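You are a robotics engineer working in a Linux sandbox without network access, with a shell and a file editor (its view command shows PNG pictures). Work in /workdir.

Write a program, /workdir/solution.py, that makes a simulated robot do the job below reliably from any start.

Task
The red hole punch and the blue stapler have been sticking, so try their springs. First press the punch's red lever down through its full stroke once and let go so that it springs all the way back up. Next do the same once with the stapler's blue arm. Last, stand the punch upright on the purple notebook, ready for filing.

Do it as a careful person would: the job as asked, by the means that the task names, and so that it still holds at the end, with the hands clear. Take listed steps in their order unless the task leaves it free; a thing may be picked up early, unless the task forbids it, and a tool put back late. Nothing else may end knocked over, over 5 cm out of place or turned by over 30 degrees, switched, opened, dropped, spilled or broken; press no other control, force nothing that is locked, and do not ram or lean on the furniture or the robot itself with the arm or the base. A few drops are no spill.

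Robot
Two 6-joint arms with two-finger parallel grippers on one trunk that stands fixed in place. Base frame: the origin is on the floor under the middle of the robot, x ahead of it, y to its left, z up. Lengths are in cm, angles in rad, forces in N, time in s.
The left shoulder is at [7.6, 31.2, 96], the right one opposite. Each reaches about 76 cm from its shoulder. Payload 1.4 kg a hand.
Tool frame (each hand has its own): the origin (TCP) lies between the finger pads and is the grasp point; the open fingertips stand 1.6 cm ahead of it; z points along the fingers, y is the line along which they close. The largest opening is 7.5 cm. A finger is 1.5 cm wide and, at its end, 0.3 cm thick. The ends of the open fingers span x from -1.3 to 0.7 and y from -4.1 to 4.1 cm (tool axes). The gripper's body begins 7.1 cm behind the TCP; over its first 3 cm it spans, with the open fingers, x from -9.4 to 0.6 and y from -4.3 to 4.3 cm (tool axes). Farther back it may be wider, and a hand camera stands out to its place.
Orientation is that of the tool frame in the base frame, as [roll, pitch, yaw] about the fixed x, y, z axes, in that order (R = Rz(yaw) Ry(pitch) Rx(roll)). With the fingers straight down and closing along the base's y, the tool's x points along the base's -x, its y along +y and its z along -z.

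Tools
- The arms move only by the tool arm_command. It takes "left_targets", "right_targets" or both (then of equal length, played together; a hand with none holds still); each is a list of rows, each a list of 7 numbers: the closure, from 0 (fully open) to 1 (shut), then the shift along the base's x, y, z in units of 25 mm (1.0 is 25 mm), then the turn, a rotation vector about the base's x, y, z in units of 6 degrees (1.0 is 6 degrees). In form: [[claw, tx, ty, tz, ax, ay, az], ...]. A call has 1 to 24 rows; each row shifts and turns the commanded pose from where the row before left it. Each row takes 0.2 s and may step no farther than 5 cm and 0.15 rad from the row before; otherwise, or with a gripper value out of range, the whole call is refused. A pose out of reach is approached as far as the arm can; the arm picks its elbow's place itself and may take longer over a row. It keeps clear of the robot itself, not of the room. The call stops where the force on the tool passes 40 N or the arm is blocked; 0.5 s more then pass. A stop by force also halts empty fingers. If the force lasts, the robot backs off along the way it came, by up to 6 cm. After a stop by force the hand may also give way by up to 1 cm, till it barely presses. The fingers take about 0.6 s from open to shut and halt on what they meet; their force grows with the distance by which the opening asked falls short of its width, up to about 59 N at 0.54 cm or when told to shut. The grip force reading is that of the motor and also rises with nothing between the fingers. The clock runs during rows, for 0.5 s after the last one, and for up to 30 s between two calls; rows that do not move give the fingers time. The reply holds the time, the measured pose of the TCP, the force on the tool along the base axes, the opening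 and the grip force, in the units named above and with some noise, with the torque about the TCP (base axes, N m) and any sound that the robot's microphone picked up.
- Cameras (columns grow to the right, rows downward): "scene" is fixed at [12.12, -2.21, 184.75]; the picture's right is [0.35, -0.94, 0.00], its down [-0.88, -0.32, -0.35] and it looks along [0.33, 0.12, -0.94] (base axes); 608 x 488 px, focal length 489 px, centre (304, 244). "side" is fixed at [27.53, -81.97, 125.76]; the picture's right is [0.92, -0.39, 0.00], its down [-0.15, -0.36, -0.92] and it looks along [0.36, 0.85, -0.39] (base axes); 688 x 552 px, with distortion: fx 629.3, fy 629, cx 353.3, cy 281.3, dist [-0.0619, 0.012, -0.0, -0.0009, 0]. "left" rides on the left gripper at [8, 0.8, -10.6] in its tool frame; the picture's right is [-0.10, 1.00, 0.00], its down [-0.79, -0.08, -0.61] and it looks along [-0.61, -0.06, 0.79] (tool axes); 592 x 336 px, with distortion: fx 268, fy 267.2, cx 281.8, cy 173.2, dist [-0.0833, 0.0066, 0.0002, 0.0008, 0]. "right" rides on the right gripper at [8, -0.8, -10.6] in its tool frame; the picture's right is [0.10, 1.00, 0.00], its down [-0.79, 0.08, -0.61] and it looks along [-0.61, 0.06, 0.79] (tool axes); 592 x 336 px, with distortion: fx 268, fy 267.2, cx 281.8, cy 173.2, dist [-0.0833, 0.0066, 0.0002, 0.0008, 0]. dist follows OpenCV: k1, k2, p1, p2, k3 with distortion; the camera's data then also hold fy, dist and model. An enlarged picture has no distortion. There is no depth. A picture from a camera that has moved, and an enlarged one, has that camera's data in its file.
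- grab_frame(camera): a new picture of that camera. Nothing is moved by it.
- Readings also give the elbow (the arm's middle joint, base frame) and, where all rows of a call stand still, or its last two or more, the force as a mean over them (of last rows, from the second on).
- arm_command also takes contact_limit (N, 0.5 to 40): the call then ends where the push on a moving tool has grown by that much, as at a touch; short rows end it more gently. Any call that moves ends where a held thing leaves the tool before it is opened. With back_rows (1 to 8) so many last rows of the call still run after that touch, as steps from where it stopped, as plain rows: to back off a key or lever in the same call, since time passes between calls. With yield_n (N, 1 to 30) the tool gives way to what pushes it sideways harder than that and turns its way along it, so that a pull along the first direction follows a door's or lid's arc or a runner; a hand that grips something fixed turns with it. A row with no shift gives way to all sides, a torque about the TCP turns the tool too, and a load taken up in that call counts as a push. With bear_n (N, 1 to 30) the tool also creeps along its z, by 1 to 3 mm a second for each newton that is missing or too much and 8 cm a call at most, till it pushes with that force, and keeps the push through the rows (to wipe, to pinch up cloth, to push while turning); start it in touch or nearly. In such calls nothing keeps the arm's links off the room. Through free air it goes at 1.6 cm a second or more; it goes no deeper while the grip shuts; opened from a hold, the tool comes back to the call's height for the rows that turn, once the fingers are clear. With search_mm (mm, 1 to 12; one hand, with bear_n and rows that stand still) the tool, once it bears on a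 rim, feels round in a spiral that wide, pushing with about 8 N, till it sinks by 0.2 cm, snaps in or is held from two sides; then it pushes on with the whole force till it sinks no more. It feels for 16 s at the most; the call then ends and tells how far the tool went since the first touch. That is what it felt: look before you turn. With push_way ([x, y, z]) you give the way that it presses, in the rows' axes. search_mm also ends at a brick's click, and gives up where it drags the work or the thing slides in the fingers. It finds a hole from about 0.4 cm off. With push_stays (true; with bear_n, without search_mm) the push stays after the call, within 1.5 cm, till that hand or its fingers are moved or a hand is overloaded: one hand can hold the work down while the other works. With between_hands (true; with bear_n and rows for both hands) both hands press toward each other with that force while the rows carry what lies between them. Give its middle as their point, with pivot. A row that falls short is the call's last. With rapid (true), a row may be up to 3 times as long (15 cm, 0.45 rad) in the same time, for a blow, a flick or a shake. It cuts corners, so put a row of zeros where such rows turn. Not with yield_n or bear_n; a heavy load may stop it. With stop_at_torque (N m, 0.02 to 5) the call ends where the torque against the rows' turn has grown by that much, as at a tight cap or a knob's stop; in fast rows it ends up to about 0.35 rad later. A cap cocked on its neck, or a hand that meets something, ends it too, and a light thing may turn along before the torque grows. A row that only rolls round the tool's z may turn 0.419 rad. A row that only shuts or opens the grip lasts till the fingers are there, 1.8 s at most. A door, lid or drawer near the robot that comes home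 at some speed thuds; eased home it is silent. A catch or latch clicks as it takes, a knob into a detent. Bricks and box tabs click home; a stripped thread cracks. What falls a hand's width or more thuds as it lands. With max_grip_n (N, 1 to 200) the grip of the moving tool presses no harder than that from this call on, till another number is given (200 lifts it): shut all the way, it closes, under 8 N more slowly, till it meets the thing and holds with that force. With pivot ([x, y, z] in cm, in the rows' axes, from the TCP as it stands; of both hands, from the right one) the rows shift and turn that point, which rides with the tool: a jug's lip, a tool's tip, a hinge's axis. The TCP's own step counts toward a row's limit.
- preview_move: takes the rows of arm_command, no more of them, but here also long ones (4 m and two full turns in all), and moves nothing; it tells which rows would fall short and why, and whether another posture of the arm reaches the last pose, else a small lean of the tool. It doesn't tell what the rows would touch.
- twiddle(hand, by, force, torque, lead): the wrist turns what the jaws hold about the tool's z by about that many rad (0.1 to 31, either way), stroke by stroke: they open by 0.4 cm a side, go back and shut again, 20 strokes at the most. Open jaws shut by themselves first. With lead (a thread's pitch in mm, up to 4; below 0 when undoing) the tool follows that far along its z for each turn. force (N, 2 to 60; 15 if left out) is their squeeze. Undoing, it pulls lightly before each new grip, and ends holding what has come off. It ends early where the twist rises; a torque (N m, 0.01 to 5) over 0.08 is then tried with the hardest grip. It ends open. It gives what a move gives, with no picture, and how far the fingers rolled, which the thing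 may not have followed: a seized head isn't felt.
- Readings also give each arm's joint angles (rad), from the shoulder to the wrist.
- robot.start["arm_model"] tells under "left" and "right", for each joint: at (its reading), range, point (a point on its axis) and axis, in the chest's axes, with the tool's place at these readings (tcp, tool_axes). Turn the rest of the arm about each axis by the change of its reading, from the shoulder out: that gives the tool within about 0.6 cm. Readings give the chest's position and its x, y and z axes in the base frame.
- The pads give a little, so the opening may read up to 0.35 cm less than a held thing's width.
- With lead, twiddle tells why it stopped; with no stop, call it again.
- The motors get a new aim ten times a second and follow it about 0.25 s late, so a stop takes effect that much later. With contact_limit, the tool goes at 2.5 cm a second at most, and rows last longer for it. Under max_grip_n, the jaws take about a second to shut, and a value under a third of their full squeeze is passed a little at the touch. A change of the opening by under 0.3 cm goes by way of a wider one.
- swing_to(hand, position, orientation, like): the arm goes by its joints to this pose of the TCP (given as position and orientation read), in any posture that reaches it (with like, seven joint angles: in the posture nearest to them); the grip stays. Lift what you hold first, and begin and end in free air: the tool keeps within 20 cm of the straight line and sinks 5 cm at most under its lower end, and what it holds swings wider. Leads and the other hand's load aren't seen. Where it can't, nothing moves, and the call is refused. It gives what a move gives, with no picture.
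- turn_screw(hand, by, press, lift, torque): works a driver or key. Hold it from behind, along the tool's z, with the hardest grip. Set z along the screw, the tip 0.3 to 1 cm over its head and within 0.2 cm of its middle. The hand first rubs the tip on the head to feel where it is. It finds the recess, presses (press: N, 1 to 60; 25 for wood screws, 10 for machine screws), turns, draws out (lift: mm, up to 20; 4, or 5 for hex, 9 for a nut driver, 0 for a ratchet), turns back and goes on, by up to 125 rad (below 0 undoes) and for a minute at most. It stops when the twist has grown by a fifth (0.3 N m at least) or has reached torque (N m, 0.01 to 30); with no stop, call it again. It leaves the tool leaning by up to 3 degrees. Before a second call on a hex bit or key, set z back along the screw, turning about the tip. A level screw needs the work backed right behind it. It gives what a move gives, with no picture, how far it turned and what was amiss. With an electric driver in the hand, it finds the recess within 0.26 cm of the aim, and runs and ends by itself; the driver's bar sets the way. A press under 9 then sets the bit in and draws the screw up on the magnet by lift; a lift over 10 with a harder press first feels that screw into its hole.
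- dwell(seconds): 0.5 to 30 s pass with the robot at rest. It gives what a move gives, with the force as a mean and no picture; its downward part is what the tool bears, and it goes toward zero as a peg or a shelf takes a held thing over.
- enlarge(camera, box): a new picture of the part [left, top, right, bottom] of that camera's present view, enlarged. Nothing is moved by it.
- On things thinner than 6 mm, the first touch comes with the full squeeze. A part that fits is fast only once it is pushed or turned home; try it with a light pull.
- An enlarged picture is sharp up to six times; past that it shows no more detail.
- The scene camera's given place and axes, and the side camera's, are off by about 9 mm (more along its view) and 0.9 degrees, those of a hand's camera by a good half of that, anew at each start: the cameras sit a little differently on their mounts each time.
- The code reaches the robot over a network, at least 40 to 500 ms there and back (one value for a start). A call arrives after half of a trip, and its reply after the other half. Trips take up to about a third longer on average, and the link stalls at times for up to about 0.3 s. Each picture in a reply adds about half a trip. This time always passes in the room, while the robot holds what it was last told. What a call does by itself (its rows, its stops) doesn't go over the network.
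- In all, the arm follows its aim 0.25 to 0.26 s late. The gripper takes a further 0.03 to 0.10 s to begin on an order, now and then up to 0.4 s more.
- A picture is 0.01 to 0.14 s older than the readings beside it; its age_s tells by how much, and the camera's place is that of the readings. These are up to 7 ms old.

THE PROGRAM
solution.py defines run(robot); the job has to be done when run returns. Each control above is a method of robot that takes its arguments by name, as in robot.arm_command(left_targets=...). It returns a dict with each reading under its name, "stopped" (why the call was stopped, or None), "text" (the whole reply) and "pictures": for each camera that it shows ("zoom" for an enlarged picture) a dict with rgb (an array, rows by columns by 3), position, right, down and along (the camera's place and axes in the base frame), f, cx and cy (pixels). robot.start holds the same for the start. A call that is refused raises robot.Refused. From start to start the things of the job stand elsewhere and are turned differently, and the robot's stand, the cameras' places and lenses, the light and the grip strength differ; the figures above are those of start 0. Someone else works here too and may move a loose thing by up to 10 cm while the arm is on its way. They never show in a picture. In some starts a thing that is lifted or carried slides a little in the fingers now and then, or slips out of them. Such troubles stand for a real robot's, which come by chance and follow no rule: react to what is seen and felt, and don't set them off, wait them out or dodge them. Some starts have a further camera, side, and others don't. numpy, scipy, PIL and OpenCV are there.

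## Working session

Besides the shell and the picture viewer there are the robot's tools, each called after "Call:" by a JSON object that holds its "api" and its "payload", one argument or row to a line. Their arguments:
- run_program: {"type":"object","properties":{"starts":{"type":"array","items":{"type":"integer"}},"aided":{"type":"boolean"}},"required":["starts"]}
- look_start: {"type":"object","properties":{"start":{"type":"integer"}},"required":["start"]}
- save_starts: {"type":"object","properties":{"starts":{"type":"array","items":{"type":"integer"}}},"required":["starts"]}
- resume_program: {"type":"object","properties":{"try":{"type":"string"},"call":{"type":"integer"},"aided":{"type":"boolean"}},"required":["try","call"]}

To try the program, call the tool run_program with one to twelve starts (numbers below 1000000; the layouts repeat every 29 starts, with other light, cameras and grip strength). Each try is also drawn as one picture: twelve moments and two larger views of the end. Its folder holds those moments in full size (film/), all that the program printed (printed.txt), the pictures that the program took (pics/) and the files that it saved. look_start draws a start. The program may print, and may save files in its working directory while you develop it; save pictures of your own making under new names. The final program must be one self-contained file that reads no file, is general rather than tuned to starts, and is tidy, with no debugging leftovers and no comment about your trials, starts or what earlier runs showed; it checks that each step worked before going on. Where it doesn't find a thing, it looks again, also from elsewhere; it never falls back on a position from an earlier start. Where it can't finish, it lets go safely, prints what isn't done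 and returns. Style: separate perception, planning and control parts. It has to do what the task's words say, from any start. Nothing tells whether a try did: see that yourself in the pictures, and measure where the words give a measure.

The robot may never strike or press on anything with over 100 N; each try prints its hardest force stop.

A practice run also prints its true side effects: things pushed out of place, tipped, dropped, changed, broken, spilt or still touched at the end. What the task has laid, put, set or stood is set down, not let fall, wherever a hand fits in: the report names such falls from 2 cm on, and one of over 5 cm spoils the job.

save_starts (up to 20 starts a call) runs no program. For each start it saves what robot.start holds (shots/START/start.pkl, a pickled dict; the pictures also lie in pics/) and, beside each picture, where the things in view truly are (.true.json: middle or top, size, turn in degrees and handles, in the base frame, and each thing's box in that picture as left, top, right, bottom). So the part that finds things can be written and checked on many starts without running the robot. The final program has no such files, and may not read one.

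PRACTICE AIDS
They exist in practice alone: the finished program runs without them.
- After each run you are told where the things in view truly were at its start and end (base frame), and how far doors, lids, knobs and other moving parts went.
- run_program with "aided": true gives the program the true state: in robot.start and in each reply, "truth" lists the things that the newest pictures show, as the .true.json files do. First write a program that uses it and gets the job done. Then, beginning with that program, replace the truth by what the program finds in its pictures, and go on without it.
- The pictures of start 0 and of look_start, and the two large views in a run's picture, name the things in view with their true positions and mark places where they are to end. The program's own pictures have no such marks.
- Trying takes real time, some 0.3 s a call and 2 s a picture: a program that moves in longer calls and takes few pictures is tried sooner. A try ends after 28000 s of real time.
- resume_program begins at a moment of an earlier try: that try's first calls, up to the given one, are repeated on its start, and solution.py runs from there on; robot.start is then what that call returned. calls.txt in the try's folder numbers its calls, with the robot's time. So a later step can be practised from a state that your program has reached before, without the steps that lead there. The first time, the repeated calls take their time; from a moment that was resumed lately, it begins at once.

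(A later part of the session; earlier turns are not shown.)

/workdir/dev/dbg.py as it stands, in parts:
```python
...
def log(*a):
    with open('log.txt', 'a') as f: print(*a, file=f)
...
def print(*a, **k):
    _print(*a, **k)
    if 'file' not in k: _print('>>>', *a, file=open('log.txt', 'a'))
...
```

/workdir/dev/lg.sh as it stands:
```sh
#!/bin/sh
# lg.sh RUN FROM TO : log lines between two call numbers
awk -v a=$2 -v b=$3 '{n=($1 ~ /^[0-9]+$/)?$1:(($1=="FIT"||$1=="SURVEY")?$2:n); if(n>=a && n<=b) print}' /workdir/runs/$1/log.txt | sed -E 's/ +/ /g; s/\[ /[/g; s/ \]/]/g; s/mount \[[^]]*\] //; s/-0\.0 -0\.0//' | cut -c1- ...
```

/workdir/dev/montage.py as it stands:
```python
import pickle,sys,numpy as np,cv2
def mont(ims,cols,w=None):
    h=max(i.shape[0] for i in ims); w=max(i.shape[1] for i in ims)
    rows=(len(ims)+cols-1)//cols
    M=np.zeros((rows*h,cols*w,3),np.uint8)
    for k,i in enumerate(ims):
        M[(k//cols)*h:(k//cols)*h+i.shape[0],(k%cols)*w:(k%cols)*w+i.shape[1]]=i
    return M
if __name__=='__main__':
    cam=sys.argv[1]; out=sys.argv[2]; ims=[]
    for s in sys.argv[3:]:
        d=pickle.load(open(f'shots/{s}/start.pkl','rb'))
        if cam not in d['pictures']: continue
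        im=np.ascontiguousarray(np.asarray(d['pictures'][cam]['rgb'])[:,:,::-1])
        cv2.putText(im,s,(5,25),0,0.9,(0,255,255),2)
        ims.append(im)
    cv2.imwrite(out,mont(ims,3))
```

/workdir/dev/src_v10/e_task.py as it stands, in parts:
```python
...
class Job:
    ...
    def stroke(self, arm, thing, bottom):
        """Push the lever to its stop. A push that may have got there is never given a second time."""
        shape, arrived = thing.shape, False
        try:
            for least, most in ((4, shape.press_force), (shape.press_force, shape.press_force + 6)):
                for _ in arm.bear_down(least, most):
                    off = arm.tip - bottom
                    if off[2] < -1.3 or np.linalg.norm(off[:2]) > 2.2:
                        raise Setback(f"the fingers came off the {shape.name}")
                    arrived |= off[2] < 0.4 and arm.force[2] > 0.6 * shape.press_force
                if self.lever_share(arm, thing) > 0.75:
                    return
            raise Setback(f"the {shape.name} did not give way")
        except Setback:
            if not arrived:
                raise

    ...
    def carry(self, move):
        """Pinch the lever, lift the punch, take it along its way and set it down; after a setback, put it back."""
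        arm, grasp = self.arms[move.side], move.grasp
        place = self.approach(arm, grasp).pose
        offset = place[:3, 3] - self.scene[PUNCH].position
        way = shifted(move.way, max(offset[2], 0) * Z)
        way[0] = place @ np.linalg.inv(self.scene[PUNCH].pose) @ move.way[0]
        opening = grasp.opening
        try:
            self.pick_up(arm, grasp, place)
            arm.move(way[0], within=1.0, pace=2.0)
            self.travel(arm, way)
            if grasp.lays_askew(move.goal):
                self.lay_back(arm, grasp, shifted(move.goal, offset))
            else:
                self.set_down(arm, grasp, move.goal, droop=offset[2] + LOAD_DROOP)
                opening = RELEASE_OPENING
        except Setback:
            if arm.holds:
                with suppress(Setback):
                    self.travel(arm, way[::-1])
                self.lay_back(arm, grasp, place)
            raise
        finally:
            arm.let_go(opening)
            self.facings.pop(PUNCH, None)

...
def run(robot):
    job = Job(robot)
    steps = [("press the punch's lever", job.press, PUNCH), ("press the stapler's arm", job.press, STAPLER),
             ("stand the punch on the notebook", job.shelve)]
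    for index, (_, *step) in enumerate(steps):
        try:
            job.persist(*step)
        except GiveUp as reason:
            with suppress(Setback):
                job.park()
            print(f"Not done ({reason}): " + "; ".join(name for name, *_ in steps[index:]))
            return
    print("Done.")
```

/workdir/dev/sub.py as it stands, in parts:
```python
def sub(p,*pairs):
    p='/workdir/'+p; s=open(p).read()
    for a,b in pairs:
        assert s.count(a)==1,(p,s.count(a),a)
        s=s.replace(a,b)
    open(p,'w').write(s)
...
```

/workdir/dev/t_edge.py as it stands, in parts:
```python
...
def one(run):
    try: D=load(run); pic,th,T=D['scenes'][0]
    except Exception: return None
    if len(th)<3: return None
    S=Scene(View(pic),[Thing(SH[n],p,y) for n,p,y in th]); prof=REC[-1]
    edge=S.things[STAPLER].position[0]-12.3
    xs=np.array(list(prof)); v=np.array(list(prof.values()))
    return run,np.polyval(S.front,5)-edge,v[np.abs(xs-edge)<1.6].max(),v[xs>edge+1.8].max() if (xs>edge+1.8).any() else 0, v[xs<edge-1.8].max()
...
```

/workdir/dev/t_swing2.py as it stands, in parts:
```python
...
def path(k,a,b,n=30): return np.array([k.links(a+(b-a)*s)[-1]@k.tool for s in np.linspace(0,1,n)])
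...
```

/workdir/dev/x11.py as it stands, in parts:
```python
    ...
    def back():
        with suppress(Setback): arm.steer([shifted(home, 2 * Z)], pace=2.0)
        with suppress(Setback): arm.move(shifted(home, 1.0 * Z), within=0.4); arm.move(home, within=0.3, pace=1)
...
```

```bash
cd /workdir && python3 dev/sum.py 046
```

```text
046_start319 left s75 0.00 x0 | >>> Trying again: the hole punch does not stand as it did | left s75 0.00 x0 | P16.0@13.9N/16.6#42 | left s60 0.00 x0 | S9.0@7.6N/12.1#67 | right d59/m0/n2.2 final [ 63.59 -29. 81.3 ] yaw 180 h 16.1 | >>> Done.
046_start320 left s55 0.00 x0 | >>> Trying again: the hole punch does not stand as it did | tilt38#51 | >>> Trying again: the punch had to be brought nearer | left s75 0.00 x0 | P16.0@12.1N/18.3#79 | left s65 0.00 x0 | S9.0@7.5N/10.5#105 | right d-15/m0/n2.2 final [ 60.77 -20.82 81.28] yaw -100 h 16.1 | >>> Done.
046_start321 left s55 -0.57 x0 | P16.0@11.6N/17.2#25 | left s55 0.00 x0 | S9.0@4.1N/10.6#52 | left d90/m45/n1.3 final [ 64.8 -22.31 81.28] yaw 170 h 16.2 | tilt45#78 | >>> Done.
046_start323 left s70 0.00 x0 | P16.0@12.9N/16.8#25 | left s65 0.00 x0 | S9.0@6.6N/9.9#50 | right d-44/m10/n2.2 final [ 58.06 -21.43 81.29] yaw -80 h 16.1 | tilt13#77 | >>> Done.
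046_start324 left s65 0.00 x0 | P16.0@10.7N/16.6#24 | left s60 0.00 x0 | S9.0@7.2N/10.8#50 | left d59/m10/n2.2 final [ 61.09 -16.28 81.29] yaw 180 h 16.1 | tilt17#77 | >>> Done.
046_start326 left s50 0.00 x0 | P16.0@14.0N/16.7#25 | left s60 -0.50 x0 | S9.0@5.5N/11.8#50 | left d15/m10/u2.2 aside [59.88 22.54 80. ] yaw -75 h 13.4 | tilt13#76 | right d15/m0/u2.2 final [ 66.85 -26.51 81.3 ] yaw -100 h 16.2 | >>> Done.
046_start329 left s55 -0.57 x0 | P16.0@15.5N/16.9#25 | left s60 0.00 x0 | S9.0@6.9N/12.5#52 | left d-90/m35/n2.2 aside [55.04 18.41 80. ] yaw -30 h 14.5 | tilt37#91 | right d-29/m0/n2.2 final [ 60.47 -24.14 81.29] yaw -80 h 16.1 | >>> Done.
046_start331 left s75 0.00 x0 | >>> Trying again: the hole punch does not stand as it did | left s65 0.00 x0 | P16.0@14.0N/16.4#43 | left s65 0.00 x0 | S9.0@6.1N/9.7#70 | left d90/m35/n2.2 final [ 57.36 -22.39 81.28] yaw 180 h 16.2 | tilt40#97 | tilt12#102 | >>> Done.
046_start335 left s60 0.00 x0 | P16.0@13.0N/15.9#24 | left s60 0.00 x0 | S9.0@6.7N/8.2#51 | right d-15/m10/u2.2 final [ 62.45 -26.11 81.32] yaw -90 h 16.2 | tilt12#78 | BLOCK#78 | BLOCK#79 | new goal [ 59.64 -27.4 81.32] | BLOCK#83 | BLOCK#84 | >>> Done.
046_start336 left s60 0.00 x0 | >>> Trying again: the hole punch does not stand as it did | left s65 0.00 x0 | P16.0@11.7N/16.1#43 | left s70 0.00 x0 | S9.0@1.4N/10.7#69 | left d-29/m10/u2.2 final [ 59.17 -17.93 81.31] yaw -80 h 16.1 | tilt14#95 | >>> Done.
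046_start339 left s60 0.00 x0 | >>> Trying again: the hole punch does not stand as it did | left s55 0.00 x0 | P16.0@14.0N/15.0#39 | left s65 0.00 x0 | S9.0@6.7N/12.2#64 | left d-90/m35/n2.2 aside [55.62 23.1 80. ] yaw -30 h 8.5 | tilt37#101 | right d-15/m10/n2.2 final [ 62.05 -21.44 81.28] yaw -100 h 16.1 | tilt12#127 | >>> Done.
046_start340 left s55 0.00 x2 | P16.0@14.8N/17.3#24 | left s65 0.00 x0 | S9.0@5.6N/11.6#49 | left d90/m35/u2.2 aside [55.3 23.05 80. ] yaw -150 h 8.5 | tilt37#89 | left d29/m10/n2.2 final [ 54.32 -24.65 81.33] yaw 180 h 16.2 | tilt17#113 | >>> Done.
```

```bash
cd /workdir && sh dev/lg.sh 046_start335 56 100 190 | grep -v "swing\|FIT.* c [1-9][0-9][0-9] "; python3 dev/ov.py 046_start335:80,85 2>&1 | tail -1
```

```text
 56 l [-5.15 4.04 1.85] -> [49.66 9.9 93.35] F [7.9 -4.4 1.5] w 0.0 sl61 P[61.4, 21.0, 81.9] y-54 t0  
 57 l [0. 0. 0.] -> [49.63 9.86 93.3] F [-0.2 -0.2 -0.2] w 7.48 sl61 P[61.4, 21.0, 81.9] y-54 t0  
FIT 58 stapler [59.56 5.59 79.37] yaw -86.2 ang -0.4 skew [0.61 -0.81 1.21] m 0.95 c 28 d [0.27 0.43 -0.32] ERR [0.56 0.59 -0.63] 3.8
FIT 58 stapler [59.58 5.59 79.51] yaw -86.2 ang -0.0 skew [0.42 -1.14 1.32] m 0.96 c 30 d [0.3 0.43 -0.19] ERR [0.58 0.59 -0.49] 3.8
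 59 l [0. 0. 3.2] -> [49.38 9.87 95.88] F [-0.9 0.6 -3.3] w 7.48 sl61 P[61.4, 21.0, 81.9] y-54 t0  
SURVEY 63 hole punch [61.9 21.86 80.03] y-53 m0.97; stapler [59.68 5.62 80.01] y-89 m0.96; notebook [62.45 -26.11 80.02] y1 m0.98; off [-0.1 -0.45 0.] front [-0.01 47.58]
PLAN right d-15/m10/u2.2 final [62.45 -26.11 81.32] yaw -90 h 16.2
CARRY right d-15/m10/u2.2 [62.45 -26.11 81.32] yaw -90
FIT 66 hole punch [60.51 22.15 83.06] yaw -54.5 ang 0.0 skew [-4.9 5.74 0.9] m 0.97 c 38 d [-1.38 0.29 3.04] ERR [-0.89 1.15 3.06] -0.5
 67 r [0. 0. 0.] -> [53.34 18.61 96.54] F [-2.1 -1.9 -1.5] w 4.2 sl23 P[61.4, 21.0, 81.9] y-54 t0  
 68 r [-1.34 0.58 -5.37] -> [52.39 19.2 92.75] F [-0.9 -1.4 3.2] w 4.2 sl15 P[61.4, 21.0, 81.9] y-54 t0  
 69 r [-0.39 -0.01 -1.58] -> [52.01 19.07 91.1] F [-1.3 -0.9 -1.2] w 4.2 sl15 P[61.4, 21.0, 81.9] y-54 t0  
FIT 70 hole punch [59.97 21.98 83.37] yaw -53.1 ang 0.0 skew [-6.24 3.78 0.49] m 0.89 c 77 d [-0.54 -0.17 0.31] ERR [-1.43 0.98 3.37] 0.9
 71 r [1.97 0.72 -0.21] -> [53.39 19.92 90.7] F [-7.1 -7.2 2.5] w 4.2 sl17 P[61.4, 21.0, 81.9] y-54 t0  
 72 r [0.59 -0.13 0.19] -> [54.17 19.77 90.98] F [-3.5 -5.1 1.8] w 4.2 sl17 P[61.4, 21.0, 81.9] y-54 t0  
FIT 73 hole punch [60.41 21.7 83.34] yaw -52.3 ang 0.0 skew [-6.71 3.61 1.03] m 0.94 c 52 d [0.44 -0.29 -0.03] ERR [-0.99 0.7 3.34] 1.7
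 74 r [3.72 1.06 -0.95] -> [58.01 20.95 90.12] F [-9.5 -9.1 3.2] w 4.2 sl17 P[61.4, 21.0, 81.9] y-54 t0  
 75 r [0. 0. 0.] -> [58.23 20.96 90.69] F [-3.9 -3.5 1.2] w 0.92 sl15 P[61.5, 21.1, 82.6] y-55 t6 (far_down 4 side -4)  
 76 r [0.52 0.25 6.32] -> [58.15 20.73 91.65] F [4.7 5.6 -5.4] w 0.92 sl21 P[60.6, 20.3, 83.1] y-55 t12 (far_down 11 side -3)  
 77 r [0. 0. 0.] -> [58.13 20.75 91.62] F [2.7 2.7 -4.9] w 0.92 sl21 P[60.6, 20.3, 83.1] y-55 t12 (far_down 11 side -3)  
 78 r [-0.24 0.08 14.56] -> [57.91 20.87 98.18] F [0.7 2.5 -1.8] w 0.92 sl19 P[60.7, 20.2, 89.7] y-53 t11 (far_down 10 side 0)  ): the arm was blocked; the commanded pose is now the measured
 79 r [2.01 -46.12 8.] -> [59.79 -24.56 101.01] F [1.1 0.2 -1.6] w 0.92 sl15 P[63.1, -25.3, 92.4] y-92 t8 (far_down 8 side 0)  d): the arm was blocked; the commanded pose is now the measure
FIT 80 hole punch [62.37 -25.39 94.72] yaw -88.1 ang -0.0 skew [-1.14 -0.74 2.92] m 0.85 c 65 d [0.05 0.04 0.26] ERR [-0.73 -0.09 4.82] 3.9
FIT 80 notebook [59.64 -27.4 83.89] yaw 1.3 ang 0.0 skew [-1.55 7.97 0.71] m 1.00 c 2 d [-2.81 -1.29 -0.14] ERR [-1.36 -0.4 3.89] 1.3
PLAN new goal [59.64 -27.4 81.32]
 81 r [-2.49 -1.56 0.] -> [57.67 -25.98 100.84] F [4.3 0. -2.] w 0.92 sl6 P[62.1, -27.2, 92.6] y-100 t2 (far_down -2 side 1)  
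FIT 82 hole punch [59.94 -27.2 94.46] yaw -98.2 ang 0.0 skew [-0.31 8.3 2.68] m 0.84 c 90 d [-0.09 0.03 0.17] ERR [-2.06 -0. 4.16] 1.8
FIT 82 notebook [58.92 -27.39 83.89] yaw 1.1 ang 0.0 skew [-1.73 8.29 0.45] m 1.00 c 17 d [-0.72 0.01 -0.] ERR [-2.08 -0.39 3.89] 1.1
 83 r [-0.98 -0.12 -4.27] -> [55.71 -26.22 93.24] F [-0.6 0.7 -1.4] w 0.92 sl13 P[59.2, -27.4, 85.0] y-100 t6 (far_down 4 side 3)  ): the arm was blocked; the commanded pose is now the measu
 84 r [0. 0. -0.8] -> [55.53 -26.31 91.94] F [1.5 0.2 -1.] w 0.92 sl14 P[58.9, -27.5, 83.9] y-100 t6 (far_down 6 side 3)  ): the arm was blocked; the commanded pose is now the measured
 85 r [0. 0. -0.8] -> [55.63 -26.25 91.78] F [-1.7 -0.6 3.3] w 0.92 sl13 P[59.1, -27.4, 83.8] y-100 t5 (far_down 6 side 2)  
 86 r [0. 0. -0.8] -> [55.75 -26.25 91.55] F [-1.8 -0.1 3.9] w 0.92 sl12 P[59.5, -27.4, 83.7] y-100 t4 (far_down 3 side 2)  
 87 r [0.04 -0.03 0.41] -> [55.76 -26.38 91.61] F [1.2 0.3 1.1] w 0.92 sl12 P[59.5, -27.4, 83.6] y-100 t4 (far_down 3 side 2)  
 88 r [0. 0. 0.] -> [55.72 -26.33 91.31] F [-0.8 -0.1 2.3] w 4.63 sl12 P[59.4, -27.3, 83.2] y-101 t0  
 89 r [0.04 -0.05 0.] -> [55.72 -26.35 91.32] F [-0.2 0.4 1.7] w 4.63 sl12 P[59.4, -27.3, 83.2] y-101 t0  
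 90 r [-5.74 2.62 3.62] -> [50.22 -23.67 94.46] F [2.7 0. -3.3] w 4.63 sl12 P[59.4, -27.3, 83.2] y-101 t0  
 91 r [0. 0. 2.04] -> [49.86 -23.81 96.16] F [0.4 -0.6 -3.6] w 4.63 sl13 P[59.4, -27.3, 83.2] y-101 t0  
 94 r [0. 0. 0.] -> [21.81 -52.03 102.8] F [-1.4 0.3 -1.7] w 7.5 sl75 P[59.4, -27.3, 83.2] y-101 t0  
SURVEY 96 hole punch [60.57 -26.84 81.3] y-99 m0.96; stapler [59.63 5.68 80.01] y-89 m0.96; notebook [62.42 -26.02 80.02] y1 m0.98; off [-0.17 -0.39 0.] front [-0.02 47.39]
>>> Done.
KeyError: 85
```

```bash
cd /workdir && grep -l "left the tool\|not in the fingers" runs/*/log.txt | while read f; do echo "$f"; grep -B1 -A0 "left the tool;" $f | sed -E 's/ +/ /g' | cut -c1-150 | grep -v "^>>>" | head -4; tail -1 $f | cut -c1-100; done
```

```text
runs/014_start2/log.txt
 71 l [0. 0. 0.] -> [67.61 25.66 87.05] F [0.8 0.7 1.6] w 2.89 sl41 P[67.0, 22.4, 82.7] y137 t9 (far_down -0 side 9) 0.9 -0.0 
 72 l [-12.65 2.36 -0.11] -> [60.74 27.95 86.57] F [-8.2 -1.1 -0.6] w 2.73 sl45 P[65.6, 22.5, 81.9] y147 t0 -0.0 -0.0 ): the held thing left the tool;
--
 74 l [-4.56 0.4 5.18] -> [56.61 28.12 91.39] F [ 4.5 -0.2 -0.8] w 6.32 sl45 P[65.6, 22.5, 81.9] y147 t0 -0.0 -0.0 
>>> Done.
runs/015_start1/log.txt
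 69 l [0. 0. 0.] -> [59.96 18.43 87.71] F [-2.4 1.2 1. ] w 2.4 sl29 P[63.4, 22.0, 82.3] y3 t3 (far_down -3 side -2) 1.4 -0.0 
 70 l [-9.87 3.14 -0.03] -> [58.72 19.29 88.97] F [-5.9 1.2 2.4] w 2.34 sl29 P[62.0, 22.2, 82.7] y-6 t9 (far_down 0 side -9) -0.0 -0.0 : the held thin
--
 72 l [-5.64 1.37 3.16] -> [53.45 20.16 91.94] F [ 4.8 -1. -1.5] w 5.37 sl31 P[61.7, 22.2, 81.9] y-6 t0 -0.0 -0.0 
>>> Done.
runs/018_start2/log.txt
 70 l [0. 0. 0.] -> [67.23 26.03 86.08] F [-2.5 -0. 0.4] w 4.02 sl43 P[66.8, 22.6, 82.0] y137 t1 (far_down -1 side 1) 0.3 -0.0 
 71 l [-4.45 1.36 0.89] -> [66.13 26.56 86.26] F [-4.5 0. 1.7] w 3.04 sl43 P[67.0, 22.5, 82.0] y136 t1 (far_down -2 side 1) 1.2 -0.0 : the held thing 
the left arm stopped: stopped in row 4 (left hand): the held thing left the tool; the commanded pose is now the measured one
  72 l [0. 0. 0.] -> [66.12 26.55 86.42] F [0.5 0.  0.6] w 6.32 sl42 P[67.0, 22.6, 81.9] y136 t0 -0.
runs/019_start1/log.txt
 68 l [0. 0. 0.] -> [59.65 18.3 87.23] F [-3.5 0.8 1.4] w 3.06 sl30 P[62.9, 21.7, 81.9] y7 t0 1.3 -0.0 
 69 l [-3.22 1.09 0.97] -> [58. 18.67 87.71] F [-7.6 2. 2.3] w 1.83 sl30 P[62.9, 21.8, 81.9] y6 t0 0.0 -0.0 : the held thing left the tool; the comman
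the left arm stopped: stopped in row 5 (left hand): the held thing left the tool; the commanded pose is now the measured one
  70 l [0. 0. 0.] -> [58.14 18.7  87.81] F [-2.6  0.4  0.9] w 6.33 sl30 P[62.9, 21.8, 81.9] y6 t0 -0
runs/023_start10/log.txt
 49 l [-1.26 -0.23 10.78] -> [ 63.75 14.96 104.4 ] F [-0.1 -0.6 -2.3] w 0.0 sl-3 P[64.8, 13.3, 81.9] y7 t0 -0.0 -0.0 
 50 l [-0.9 0.2 -1.95] -> [ 63.75 15. 104.33] F [-0.7 0.1 -0.3] w 0.0 sl-3 P[64.8, 13.3, 81.9] y7 t0 -0.0 -0.0 : the held thing left the tool; the com
--
 53 l [-6.52 0.5 3.34] -> [ 57.64 15.42 107.4 ] F [ 4.5 -1.9 -1.1] w 5.4 sl-3 P[64.8, 13.3, 81.9] y7 t0 -0.0 -0.0 
>>> Done.
runs/026_start61/log.txt
>>> Not done (cannot find the hole punch): stand the punch on the notebook
runs/026_start62/log.txt
>>> Not done (cannot find the hole punch): stand the punch on the notebook
runs/026_start63/log.txt
>>> Not done (cannot find the hole punch): stand the punch on the notebook
runs/026_start64/log.txt
>>> Not done (cannot find the hole punch): stand the punch on the notebook
runs/026_start66/log.txt
>>> Not done (cannot find the hole punch): stand the punch on the notebook
runs/026_start67/log.txt
>>> Not done (cannot find the hole punch): stand the punch on the notebook
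runs/026_start69/log.txt
>>> Not done (cannot find the hole punch): stand the punch on the notebook
runs/026_start71/log.txt
>>> Not done (the hole punch is not to be seen where it was): stand the punch on the notebook
runs/027_start99/log.txt
 72 l [0. 0. 0.] -> [49.61 27.46 94.1 ] F [-1. -0.3 -7. ] w 0.91 sl41 P[49.6, 25.3, 86.5] y-174 t38 (far_down 16 side 35) -0.0 -0.0 
 73 l [-0.94 1.14 9.02] -> [ 50.12 28.18 106.74] F [ 0.3 0.1 -0.1] w 0.0 sl-5 P[49.3, 18.3, 83.7] y-143 t153 (far_down 153 side 0) -0.0 -0.0 : the hel
--
 76 l [-5.8 2.81 3.25] -> [ 44.53 30.97 109.69] F [ 3.4 0.9 -0.2] w 5.4 sl-5 P[49.3, 18.3, 83.7] y-143 t153 (far_down 153 side 0) -0.0 -0.0 
>>> Not done (cannot find the hole punch): stand the punch on the notebook
runs/039_start253/log.txt
 95 l [0. 0. 0.] -> [56.76 33.49 92.94] F [ 1.7 0.2 -5. ] w 0.9 sl43 P[55.0, 31.4, 86.6] y-159 t54 (far_down 27 side 49) -0.0 -0.0 
 96 l [-1.93 1.78 9.05] -> [ 56.4 35.39 105.64] F [ 0.4 -0.7 -0.1] w 0.0 sl-9 P[51.5, 22.4, 83.7] y162 t153 (far_down 153 side 0) -0.0 -0.0 : the held
--
 99 l [-6.32 -1.02 3.25] -> [ 50.37 34.49 108.68] F [ 3.3 -0.7 -2. ] w 7.49 sl-9 P[51.5, 22.4, 83.7] y162 t153 (far_down 153 side 0) -0.0 -0.0 

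runs/045_start292/log.txt
 39 l [0. 0. 0.] -> [74.9 32.65 87.93] F [-2.6 0.1 1.2] w 2.16 sl22 P[72.7, 27.5, 83.0] y136 t12 (far_down 1 side 12) 0.1 -0.0 
 40 l [ 1.39 -1.54 10.46] -> [74.77 31.72 91.98] F [2.1 0.1 0.8] w 0.0 sl27 P[71.4, 27.3, 81.9] y145 t0 -0.0 -0.0 ): the held thing left the tool; the
--
 43 l [-5.31 -1.96 5.1 ] -> [69.75 29.95 96.06] F [ 6.8 0.9 -0.7] w 7.49 sl27 P[71.4, 27.3, 81.9] y145 t0 -0.0 -0.0 
>>> Done
```

```bash
cd /workdir && cat > dev/t_margin.py <<'E'
import sys,re,glob,numpy as np
from collections import Counter
C=[Counter(),Counter()]; thin=[]; req=[[],[]]
for d in sorted(glob.glob('/workdir/runs/03[0-9]_*')+glob.glob('/workdir/runs/04[0-26]_*')):
    try: L=open(d+'/log.txt').read().splitlines()
    except FileNotFoundError: continue
    seq=[[],[]]
    for l in L:
        m=re.match(r'\s+(\d+) [lr] .* F \[\s*(\S+)\s+(\S+)\s+(\S+)\s*\] w (\S+) sl(\S+) .* t(\d+)(?: \(.*?\))? *(\S*) *(\S*)(.*)',l)
        if not m: continue
        try: a=[float(m[8]),float(m[9])]
        except ValueError: a=[0,0]
        for k,full in enumerate((16,9)):
            if a[k]>1.5 and float(m[5])<0.2: seq[k].append((a[k],float(m[4]),m[6]))
            elif seq[k]:
                s=seq[k]; seq[k]=[]
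                if max(x[0] for x in s)<0.4*full: continue
                n=sum(x[0]>=full-0.15 for x in s); C[k][n]+=1
                if n<=1: thin.append((d[14:],'PS'[k],[x[:2] for x in s[-4:]],s[-1][2]))
print(C)
for t in thin: print(*t)
E
python3 dev/t_margin.py
```

```text
[Counter({2: 27, 3: 26, 4: 4}), Counter({4: 29, 3: 27, 5: 1})]
```

```bash
cd /workdir && python3 - <<'E'
import sys; sys.path.insert(0,'dev')
from sub import *
sub('src/e_task.py',
('''        except Setback:
            if arm.holds:
''','''        except Exception:
            if arm.holds:
'''),
('take it along its way and set it down; after a setback, put it back."""','take it along its way and set it down; if that fails, put it back."""'),
('''        except GiveUp as reason:
''','''        except Exception as reason:
'''))
E
sh dev/build.sh && python3 dev/lint.py && rm -rf dev/src_v11 && cp -r src dev/src_v11 && cp solution.py dev/final_v11.py && grep -n "#\|open(\|truth\|print(" solution.py | cut -c1-150; md5sum solution.py
```

```text
unused ['_', '__getitem__', '__init__', '__setitem__', 'run']
undefined []
1593 lines 
34:# ============================================================================ geometry
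86:# ============================================================================ shapes
185:    def footprint(self, margin=0.0, steps=2):
195:# ============================================================================ perception
565:# ============================================================================ planning
578:JOINT_STIFFNESS = np.array([8000, 8000, 8000, 1000, 1000, 1000])  # N cm per rad
906:            if book.covers(punch.footprint(-0.5)).all() and self.scene.from_edge(punch.position) > 4:
908:                crowding = max(4 - self.scene.from_clutter(punch.footprint(steps=5)).min(), 0)
909:                close_to_edge = sum(not book.covers(punch.footprint(margin)).all() for margin in (0, 0.5, 1.0))
917:        front = min(self.scene[shape].footprint()[:, 0].min() for shape in THINGS)
1036:# ============================================================================ control
1280:# ============================================================================ the job
1302:        self.facings = {STAPLER: -np.pi / 2}  # its ends look alike from above: first try the nearer one
1307:    # ---------------------------------------------------------------- looking
1377:    # ---------------------------------------------------------------- pressing
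1432:    # ---------------------------------------------------------------- moving the punch
1559:        return scene[NOTEBOOK].covers(scene[PUNCH].footprint(-0.6), margin=1.0).all()
1578:                print(f"Trying again: {setback}")
1591:            print(f"Not done ({reason}): " + "; ".join(name for name, *_ in steps[index:]))
1593:    print("Done.")
ac7dc81de040b85fcb3b511dd24bdc5f  solution.py
```

Call:
{"api": "run_program", "payload": {
  "starts": [22,23,24,25,26,27,28,349,350,355,358,360]
}}

```text
start 22: the program ran to its end; ended at 154 s after 97 calls; force stops 0; side effects: none; picture: runs/047_start22/film.png
truly, at the start (base frame, cm): hole punch lever middle [65.2, 27.8, 85.8], turned to -0.0 degrees (shut 0.0, open 16.0); stapler arm middle [59.1, 10.0, 84.1], turned to -0.0 degrees (shut 0.0, open 9.0); hole punch middle [64.6, 28.6, 81.9], turned 35.0 degrees; notebook middle [61.0, -22.0, 80.6], turned 0.0 degrees; sponge middle [58.7, -40.0, 81.6]; mug middle [60.7, -3.0, 84.7], turned 150.0 degrees; spray bottle middle [76.7, -38.0, 93.5], turned -90.0 degrees; spray bottle trigger middle [76.7, -34.3, 102.5], turned to -0.0 degrees (shut 0.0, open 20.0); tumbler middle [78.7, -10.0, 84.6], turned 0.0 degrees
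truly, at the end (base frame, cm): hole punch lever middle [60.4, -22.1, 87.1], turned to -0.0 degrees (shut 0.0, open 16.0); stapler arm middle [59.1, 10.0, 84.1], turned to -0.0 degrees (shut 0.0, open 9.0); hole punch middle [61.2, -21.5, 83.2], turned -54.0 degrees; notebook middle [61.0, -22.0, 80.6], turned 0.0 degrees; sponge middle [58.7, -40.0, 81.6]
truly, parts that move: hole punch lever turns from 0 (shut) to 16 (open) degrees: -0 at the start, -0 to 15.8 on the way, -0 at the end; stapler arm turns from 0 (shut) to 9 (open) degrees: -0 at the start, -0 to 9 on the way, -0 at the end; spray bottle trigger turns from 0 (shut) to 20 (open) degrees: -0 at the start, -0 to -0 on the way, -0 at the end; top sideboard drawer slides from 0 (shut) to 308 (open) mm: 0 at the start, 0 to 0 on the way, 0 at the end
Done.

start 23: the program ran to its end; ended at 171 s after 98 calls; force stops 0; side effects: none; picture: runs/047_start23/film.png
truly, at the start (base frame, cm): hole punch lever middle [65.3, 29.2, 85.8], turned to -0.0 degrees (shut 0.0, open 16.0); stapler arm middle [64.1, 10.0, 84.1], turned to -0.0 degrees (shut 0.0, open 9.0); hole punch middle [65.4, 28.2, 81.9], turned -173.0 degrees; notebook middle [61.8, -22.0, 80.6], turned -82.0 degrees; sponge middle [63.7, -40.0, 81.6]; mug middle [65.7, -3.0, 84.7], turned 150.0 degrees; spray bottle middle [81.7, -38.0, 93.5], turned -90.0 degrees; spray bottle trigger middle [81.7, -34.3, 102.5], turned to -0.0 degrees (shut 0.0, open 20.0)
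truly, at the end (base frame, cm): hole punch lever middle [60.2, -20.6, 87.1], turned to -0.0 degrees (shut 0.0, open 16.0); stapler arm middle [64.1, 10.0, 84.1], turned to -0.0 degrees (shut 0.0, open 9.0); hole punch middle [60.2, -21.6, 83.2], turned 180.0 degrees; notebook middle [61.8, -22.0, 80.6], turned -82.0 degrees
truly, parts that move: hole punch lever turns from 0 (shut) to 16 (open) degrees: -0 at the start, -0 to 16 on the way, -0 at the end; stapler arm turns from 0 (shut) to 9 (open) degrees: -0 at the start, -0 to 9 on the way, -0 at the end; spray bottle trigger turns from 0 (shut) to 20 (open) degrees: -0 at the start, -0 to -0 on the way, -0 at the end; top sideboard drawer slides from 0 (shut) to 308 (open) mm: 0 at the start, 0 to 0 on the way, 0 at the end; desk lamp switch slides from 0 (shut) to 2 (open) mm: -0 at the start, -0 to -0 on the way, -0 at the end
Done.

start 24: the program ran to its end; ended at 190 s after 113 calls; force stops 0; side effects: none; picture: runs/047_start24/film.png
truly, at the start (base frame, cm): hole punch lever middle [61.0, 28.4, 85.8], turned to -0.0 degrees (shut 0.0, open 16.0); stapler arm middle [64.1, 10.0, 84.1], turned to -0.0 degrees (shut 0.0, open 9.0); hole punch middle [60.5, 29.3, 81.9], turned 30.0 degrees; notebook middle [62.3, -22.4, 80.6], turned 104.0 degrees; sponge middle [63.7, -40.0, 81.6]; mug middle [65.7, -3.0, 84.7], turned 150.0 degrees; spray bottle middle [81.7, -38.0, 93.5], turned -90.0 degrees; spray bottle trigger middle [81.7, -34.3, 102.5], turned to -0.0 degrees (shut 0.0, open 20.0)
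truly, at the end (base frame, cm): hole punch lever middle [61.0, -22.6, 87.1], turned to -0.0 degrees (shut 0.0, open 16.0); stapler arm middle [64.1, 10.0, 84.1], turned to -0.0 degrees (shut 0.0, open 9.0); hole punch middle [62.0, -22.2, 83.2], turned -73.0 degrees; notebook middle [62.3, -22.4, 80.6], turned 104.0 degrees
truly, parts that move: hole punch lever turns from 0 (shut) to 16 (open) degrees: -0 at the start, -0 to 16 on the way, -0 at the end; stapler arm turns from 0 (shut) to 9 (open) degrees: -0 at the start, -0 to 9 on the way, -0 at the end; spray bottle trigger turns from 0 (shut) to 20 (open) degrees: -0 at the start, -0 to -0 on the way, -0 at the end; top sideboard drawer slides from 0 (shut) to 308 (open) mm: 0 at the start, 0 to 0 on the way, 0 at the end
Trying again: swing_to was refused: it found no way there; nothing moved
Trying again: swing_to was refused: it found no way there; nothing moved
Trying again: swing_to was refused: it found no way there; nothing moved
Done.

start 25: the program ran to its end; ended at 157 s after 114 calls; force stops 0; side effects: none; picture: runs/047_start25/film.png
truly, at the start (base frame, cm): hole punch lever middle [53.7, 22.9, 85.8], turned to -0.0 degrees (shut 0.0, open 16.0); stapler arm middle [59.1, 10.0, 84.1], turned to -0.0 degrees (shut 0.0, open 9.0); hole punch middle [54.7, 22.7, 81.9], turned -103.0 degrees; notebook middle [62.6, -22.2, 80.6], turned 90.0 degrees; sponge middle [58.7, -40.0, 81.6]; mug middle [60.7, -3.0, 84.7], turned 150.0 degrees; spray bottle middle [76.7, -38.0, 93.5], turned -90.0 degrees; spray bottle trigger middle [76.7, -34.3, 102.5], turned to -0.0 degrees (shut 0.0, open 20.0); tumbler middle [78.7, -10.0, 84.6], turned 0.0 degrees
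truly, at the end (base frame, cm): hole punch lever middle [60.8, -21.0, 87.1], turned to -0.0 degrees (shut 0.0, open 16.0); stapler arm middle [59.1, 10.0, 84.1], turned to -0.0 degrees (shut 0.0, open 9.0); hole punch middle [61.6, -21.7, 83.2], turned -129.0 degrees; notebook middle [62.6, -22.2, 80.6], turned 90.0 degrees
truly, parts that move: hole punch lever turns from 0 (shut) to 16 (open) degrees: -0 at the start, -0 to 16 on the way, -0 at the end; stapler arm turns from 0 (shut) to 9 (open) degrees: -0 at the start, -0 to 9 on the way, -0 at the end; spray bottle trigger turns from 0 (shut) to 20 (open) degrees: -0 at the start, -0 to -0 on the way, -0 at the end; top sideboard drawer slides from 0 (shut) to 308 (open) mm: 0 at the start, 0 to 0 on the way, 0 at the end
Trying again: the hole punch does not stand as it did
Done.

start 26: the program ran to its end; ended at 162 s after 121 calls; force stops 1, the hardest at 40 N; side effects: none; picture: runs/047_start26/film.png
truly, at the start (base frame, cm): hole punch lever middle [61.3, 26.8, 85.8], turned to -0.0 degrees (shut 0.0, open 16.0); stapler arm middle [59.1, 10.0, 84.1], turned to -0.0 degrees (shut 0.0, open 9.0); hole punch middle [61.6, 25.8, 81.9], turned -161.0 degrees; notebook middle [61.0, -22.0, 80.6], turned 0.0 degrees; sponge middle [58.7, -40.0, 81.6]; mug middle [60.7, -3.0, 84.7], turned 150.0 degrees; spray bottle middle [76.7, -38.0, 93.5], turned -90.0 degrees; spray bottle trigger middle [76.7, -34.3, 102.5], turned to -0.0 degrees (shut 0.0, open 20.0); stapler middle [59.0, 10.0, 81.6], turned 0.0 degrees; tumbler middle [78.7, -10.0, 84.6], turned 0.0 degrees
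truly, at the end (base frame, cm): hole punch lever middle [60.8, -20.2, 87.1], turned to -0.0 degrees (shut 0.0, open 16.0); stapler arm middle [59.2, 9.9, 84.1], turned to -0.0 degrees (shut 0.0, open 9.0); hole punch middle [60.8, -21.3, 83.2], turned -180.0 degrees; notebook middle [61.0, -22.0, 80.6], turned 0.0 degrees; sponge middle [58.7, -40.0, 81.6]
truly, parts that move: hole punch lever turns from 0 (shut) to 16 (open) degrees: -0 at the start, -0 to 16 on the way, -0 at the end; stapler arm turns from 0 (shut) to 9 (open) degrees: -0 at the start, -0 to 9 on the way, -0 at the end; spray bottle trigger turns from 0 (shut) to 20 (open) degrees: -0 at the start, -0 to -0 on the way, -0 at the end; top sideboard drawer slides from 0 (shut) to 308 (open) mm: 0 at the start, 0 to 0 on the way, 0 at the end
Trying again: the left arm stopped: stopped in row 1 (left hand): the force on the tool passed its limit at 40 N (the readings are from after the stop); the commanded pose is now the measured one
Done.

start 27: the program ran to its end; ended at 253 s after 162 calls; force stops 0; side effects: none; picture: runs/047_start27/film.png
truly, at the start (base frame, cm): hole punch lever middle [63.1, 24.8, 85.8], turned to -0.0 degrees (shut 0.0, open 16.0); stapler arm middle [64.1, 10.0, 84.1], turned to -0.0 degrees (shut 0.0, open 9.0); hole punch middle [62.6, 23.9, 81.9], turned 150.0 degrees; notebook middle [63.6, -20.3, 80.6], turned 96.0 degrees; sponge middle [63.7, -40.0, 81.6]; mug middle [65.7, -3.0, 84.7], turned 150.0 degrees; spray bottle middle [81.7, -38.0, 93.5], turned -90.0 degrees; spray bottle trigger middle [81.7, -34.3, 102.5], turned to -0.0 degrees (shut 0.0, open 20.0)
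truly, at the end (base frame, cm): hole punch lever middle [63.8, -17.9, 87.1], turned to -0.0 degrees (shut 0.0, open 16.0); stapler arm middle [64.1, 10.0, 84.1], turned to -0.0 degrees (shut 0.0, open 9.0); hole punch middle [63.9, -18.9, 83.2], turned -172.0 degrees; notebook middle [63.6, -20.3, 80.6], turned 96.0 degrees
truly, parts that move: hole punch lever turns from 0 (shut) to 16 (open) degrees: -0 at the start, -0 to 16 on the way, -0 at the end; stapler arm turns from 0 (shut) to 9 (open) degrees: -0 at the start, -0 to 9 on the way, -0 at the end; spray bottle trigger turns from 0 (shut) to 20 (open) degrees: -0 at the start, -0 to -0 on the way, -0 at the end; top sideboard drawer slides from 0 (shut) to 308 (open) mm: 0 at the start, 0 to 0 on the way, 0 at the end; desk lamp switch slides from 0 (shut) to 2 (open) mm: -0 at the start, -0 to -0 on the way, -0 at the end; middle sideboard drawer slides from 0 (shut) to 308 (open) mm: 0 at the start, 0 to 0 on the way, 0 at the end
Trying again: the hole punch does not stand as it did
Done.

start 28: the program ran to its end; ended at 177 s after 99 calls; force stops 0; side effects: none; picture: runs/047_start28/film.png
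truly, at the start (base frame, cm): hole punch lever middle [60.9, 30.1, 85.8], turned to -0.0 degrees (shut 0.0, open 16.0); stapler arm middle [59.1, 15.0, 84.1], turned to -0.0 degrees (shut 0.0, open 9.0); hole punch middle [61.9, 30.0, 81.9], turned -94.0 degrees; notebook middle [61.0, -17.0, 80.6], turned 0.0 degrees; sponge middle [58.7, -35.0, 81.6]; spray bottle middle [76.7, -33.0, 93.5], turned -90.0 degrees; mug middle [60.7, 2.0, 84.7], turned 150.0 degrees; spray bottle trigger middle [76.7, -29.3, 102.5], turned to -0.0 degrees (shut 0.0, open 20.0)
truly, at the end (base frame, cm): hole punch lever middle [60.6, -16.7, 87.1], turned to -0.0 degrees (shut 0.0, open 16.0); stapler arm middle [59.1, 15.0, 84.1], turned to -0.0 degrees (shut 0.0, open 9.0); hole punch middle [61.6, -16.9, 83.2], turned -100.0 degrees; notebook middle [61.0, -17.0, 80.6], turned 0.0 degrees
truly, parts that move: hole punch lever turns from 0 (shut) to 16 (open) degrees: -0 at the start, -0 to 16 on the way, -0 at the end; stapler arm turns from 0 (shut) to 9 (open) degrees: -0 at the start, -0 to 9 on the way, -0 at the end; spray bottle trigger turns from 0 (shut) to 20 (open) degrees: -0 at the start, -0 to -0 on the way, -0 at the end; top sideboard drawer slides from 0 (shut) to 308 (open) mm: 0 at the start, 0 to 0 on the way, 0 at the end
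Done.

start 349: the program ran to its end; ended at 211 s after 137 calls; force stops 0; side effects: none; picture: runs/047_start349/film.png
truly, at the start (base frame, cm): hole punch lever middle [62.8, 20.5, 85.8], turned to -0.0 degrees (shut 0.0, open 16.0); stapler arm middle [59.1, 10.0, 84.1], turned to -0.0 degrees (shut 0.0, open 9.0); hole punch middle [62.6, 21.5, 81.9], turned 10.0 degrees; notebook middle [60.7, -21.8, 80.6], turned 174.0 degrees; sponge middle [58.7, -40.0, 81.6]; mug middle [60.7, -3.0, 84.7], turned 150.0 degrees; spray bottle middle [76.7, -38.0, 93.5], turned -90.0 degrees; spray bottle trigger middle [76.7, -34.3, 102.5], turned to -0.0 degrees (shut 0.0, open 20.0); stapler middle [59.0, 10.0, 81.6], turned 0.0 degrees; tumbler middle [78.7, -10.0, 84.6], turned 0.0 degrees
truly, at the end (base frame, cm): hole punch lever middle [59.4, -21.4, 87.1], turned to -0.0 degrees (shut 0.0, open 16.0); stapler arm middle [59.1, 10.0, 84.1], turned to -0.0 degrees (shut 0.0, open 9.0); hole punch middle [60.4, -21.7, 83.2], turned -105.0 degrees; notebook middle [60.7, -21.8, 80.6], turned 174.0 degrees; sponge middle [58.7, -40.0, 81.6]
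truly, parts that move: hole punch lever turns from 0 (shut) to 16 (open) degrees: -0 at the start, -0 to 16 on the way, -0 at the end; stapler arm turns from 0 (shut) to 9 (open) degrees: -0 at the start, -0 to 9 on the way, -0 at the end; spray bottle trigger turns from 0 (shut) to 20 (open) degrees: -0 at the start, -0 to -0 on the way, -0 at the end; top sideboard drawer slides from 0 (shut) to 308 (open) mm: 0 at the start, 0 to 0 on the way, 0 at the end; right sideboard door turns from 0 (shut) to 108 (open) degrees: 0 at the start, 0 to 0 on the way, 0 at the end
Done.

start 350: the program ran to its end; ended at 139 s after 95 calls; force stops 0; side effects: none; picture: runs/047_start350/film.png
truly, at the start (base frame, cm): hole punch lever middle [67.4, 23.5, 85.8], turned to -0.0 degrees (shut 0.0, open 16.0); stapler arm middle [64.1, 10.0, 84.1], turned to -0.0 degrees (shut 0.0, open 9.0); hole punch middle [66.7, 22.7, 81.9], turned 137.0 degrees; notebook middle [65.5, -23.1, 80.6], turned 89.0 degrees; sponge middle [63.7, -40.0, 81.6]; mug middle [65.7, -3.0, 84.7], turned 150.0 degrees; spray bottle middle [81.7, -38.0, 93.5], turned -90.0 degrees; spray bottle trigger middle [81.7, -34.3, 102.5], turned to -0.0 degrees (shut 0.0, open 20.0)
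truly, at the end (base frame, cm): hole punch lever middle [63.9, -21.5, 87.1], turned to -0.0 degrees (shut 0.0, open 16.0); stapler arm middle [64.1, 10.0, 84.1], turned to -0.0 degrees (shut 0.0, open 9.0); hole punch middle [63.7, -22.5, 83.2], turned 170.0 degrees; notebook middle [65.5, -23.1, 80.6], turned 89.0 degrees
truly, parts that move: hole punch lever turns from 0 (shut) to 16 (open) degrees: -0 at the start, -0 to 16 on the way, -0 at the end; stapler arm turns from 0 (shut) to 9 (open) degrees: -0 at the start, -0 to 9 on the way, -0 at the end; spray bottle trigger turns from 0 (shut) to 20 (open) degrees: -0 at the start, -0 to -0 on the way, -0 at the end; top sideboard drawer slides from 0 (shut) to 308 (open) mm: 0 at the start, 0 to 0 on the way, 0 at the end
Done.

start 355: the program ran to its end; ended at 262 s after 137 calls; force stops 0; side effects: none; picture: runs/047_start355/film.png
truly, at the start (base frame, cm): hole punch lever middle [68.3, 25.0, 85.8], turned to -0.0 degrees (shut 0.0, open 16.0); stapler arm middle [64.1, 5.0, 84.1], turned to -0.0 degrees (shut 0.0, open 9.0); hole punch middle [69.2, 24.6, 81.9], turned -115.0 degrees; notebook middle [66.0, -27.0, 80.6], turned 0.0 degrees; sponge middle [63.7, -45.0, 81.6]; mug middle [65.7, -8.0, 84.7], turned 150.0 degrees; spray bottle middle [81.7, -43.0, 93.5], turned -90.0 degrees; stapler middle [64.0, 5.0, 81.6], turned 0.0 degrees
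truly, at the end (base frame, cm): hole punch lever middle [65.2, -26.3, 87.1], turned to -0.0 degrees (shut 0.0, open 16.0); stapler arm middle [64.1, 5.0, 84.1], turned to -0.0 degrees (shut 0.0, open 9.0); hole punch middle [66.3, -26.5, 83.2], turned -100.0 degrees; notebook middle [66.0, -27.0, 80.6], turned 0.0 degrees
truly, parts that move: hole punch lever turns from 0 (shut) to 16 (open) degrees: -0 at the start, -0 to 16 on the way, -0 at the end; stapler arm turns from 0 (shut) to 9 (open) degrees: -0 at the start, -0 to 9 on the way, -0 at the end; spray bottle trigger turns from 0 (shut) to 20 (open) degrees: -0 at the start, -0 to -0 on the way, -0 at the end; top sideboard drawer slides from 0 (shut) to 308 (open) mm: 0 at the start, 0 to 0 on the way, 0 at the end
Done.

start 358: the program ran to its end; ended at 163 s after 122 calls; force stops 0; side effects: none; picture: runs/047_start358/film.png
truly, at the start (base frame, cm): hole punch lever middle [66.6, 16.7, 85.8], turned to -0.0 degrees (shut 0.0, open 16.0); stapler arm middle [59.1, 5.0, 84.1], turned to -0.0 degrees (shut 0.0, open 9.0); hole punch middle [66.7, 17.7, 81.9], turned -7.0 degrees; notebook middle [59.8, -25.1, 80.6], turned 100.0 degrees; sponge middle [58.7, -45.0, 81.6]; mug middle [60.7, -8.0, 84.7], turned 150.0 degrees; spray bottle middle [76.7, -43.0, 93.5], turned -90.0 degrees; spray bottle trigger middle [76.7, -39.3, 102.5], turned to -0.0 degrees (shut 0.0, open 20.0); stapler middle [59.0, 5.0, 81.6], turned 0.0 degrees; tumbler middle [78.7, -15.0, 84.6], turned 0.0 degrees
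truly, at the end (base frame, cm): hole punch lever middle [57.4, -26.1, 87.1], turned to -0.0 degrees (shut 0.0, open 16.0); stapler arm middle [59.1, 5.0, 84.1], turned to -0.0 degrees (shut 0.0, open 9.0); hole punch middle [58.4, -25.8, 83.2], turned -75.0 degrees; notebook middle [59.8, -25.1, 80.6], turned 100.0 degrees; sponge middle [58.7, -45.0, 81.6]
truly, parts that move: hole punch lever turns from 0 (shut) to 16 (open) degrees: -0 at the start, -0 to 16 on the way, -0 at the end; stapler arm turns from 0 (shut) to 9 (open) degrees: -0 at the start, -0 to 9 on the way, -0 at the end; spray bottle trigger turns from 0 (shut) to 20 (open) degrees: -0 at the start, -0 to -0 on the way, -0 at the end; top sideboard drawer slides from 0 (shut) to 308 (open) mm: 0 at the start, 0 to 0 on the way, 0 at the end; right sideboard door turns from 0 (shut) to 108 (open) degrees: 0 at the start, 0 to 0 on the way, 0 at the end
Trying again: the hole punch does not stand as it did
Done.

start 360: the program ran to its end; ended at 180 s after 118 calls; force stops 0; side effects: none; picture: runs/047_start360/film.png
truly, at the start (base frame, cm): hole punch lever middle [51.6, 25.4, 85.8], turned to -0.0 degrees (shut 0.0, open 16.0); stapler arm middle [59.1, 10.0, 84.1], turned to -0.0 degrees (shut 0.0, open 9.0); hole punch middle [51.4, 24.4, 81.9], turned 169.0 degrees; notebook middle [58.0, -22.8, 80.6], turned 98.0 degrees; sponge middle [58.7, -40.0, 81.6]; mug middle [60.7, -3.0, 84.7], turned 150.0 degrees; spray bottle middle [76.7, -38.0, 93.5], turned -90.0 degrees; spray bottle trigger middle [76.7, -34.3, 102.5], turned to -0.0 degrees (shut 0.0, open 20.0); tumbler middle [78.7, -10.0, 84.6], turned 0.0 degrees
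truly, at the end (base frame, cm): hole punch lever middle [58.4, -21.2, 87.1], turned to -0.0 degrees (shut 0.0, open 16.0); stapler arm middle [59.1, 10.0, 84.1], turned to -0.0 degrees (shut 0.0, open 9.0); hole punch middle [58.2, -22.2, 83.2], turned 169.0 degrees; notebook middle [58.0, -22.8, 80.6], turned 98.0 degrees; sponge middle [58.7, -40.0, 81.6]
truly, parts that move: hole punch lever turns from 0 (shut) to 16 (open) degrees: -0 at the start, -0 to 16 on the way, -0 at the end; stapler arm turns from 0 (shut) to 9 (open) degrees: -0 at the start, -0 to 9 on the way, -0 at the end; spray bottle trigger turns from 0 (shut) to 20 (open) degrees: -0 at the start, -0 to -0 on the way, -0 at the end; top sideboard drawer slides from 0 (shut) to 308 (open) mm: 0 at the start, 0 to 0 on the way, 0 at the end
Trying again: the hole punch does not stand as it did
Done.
```

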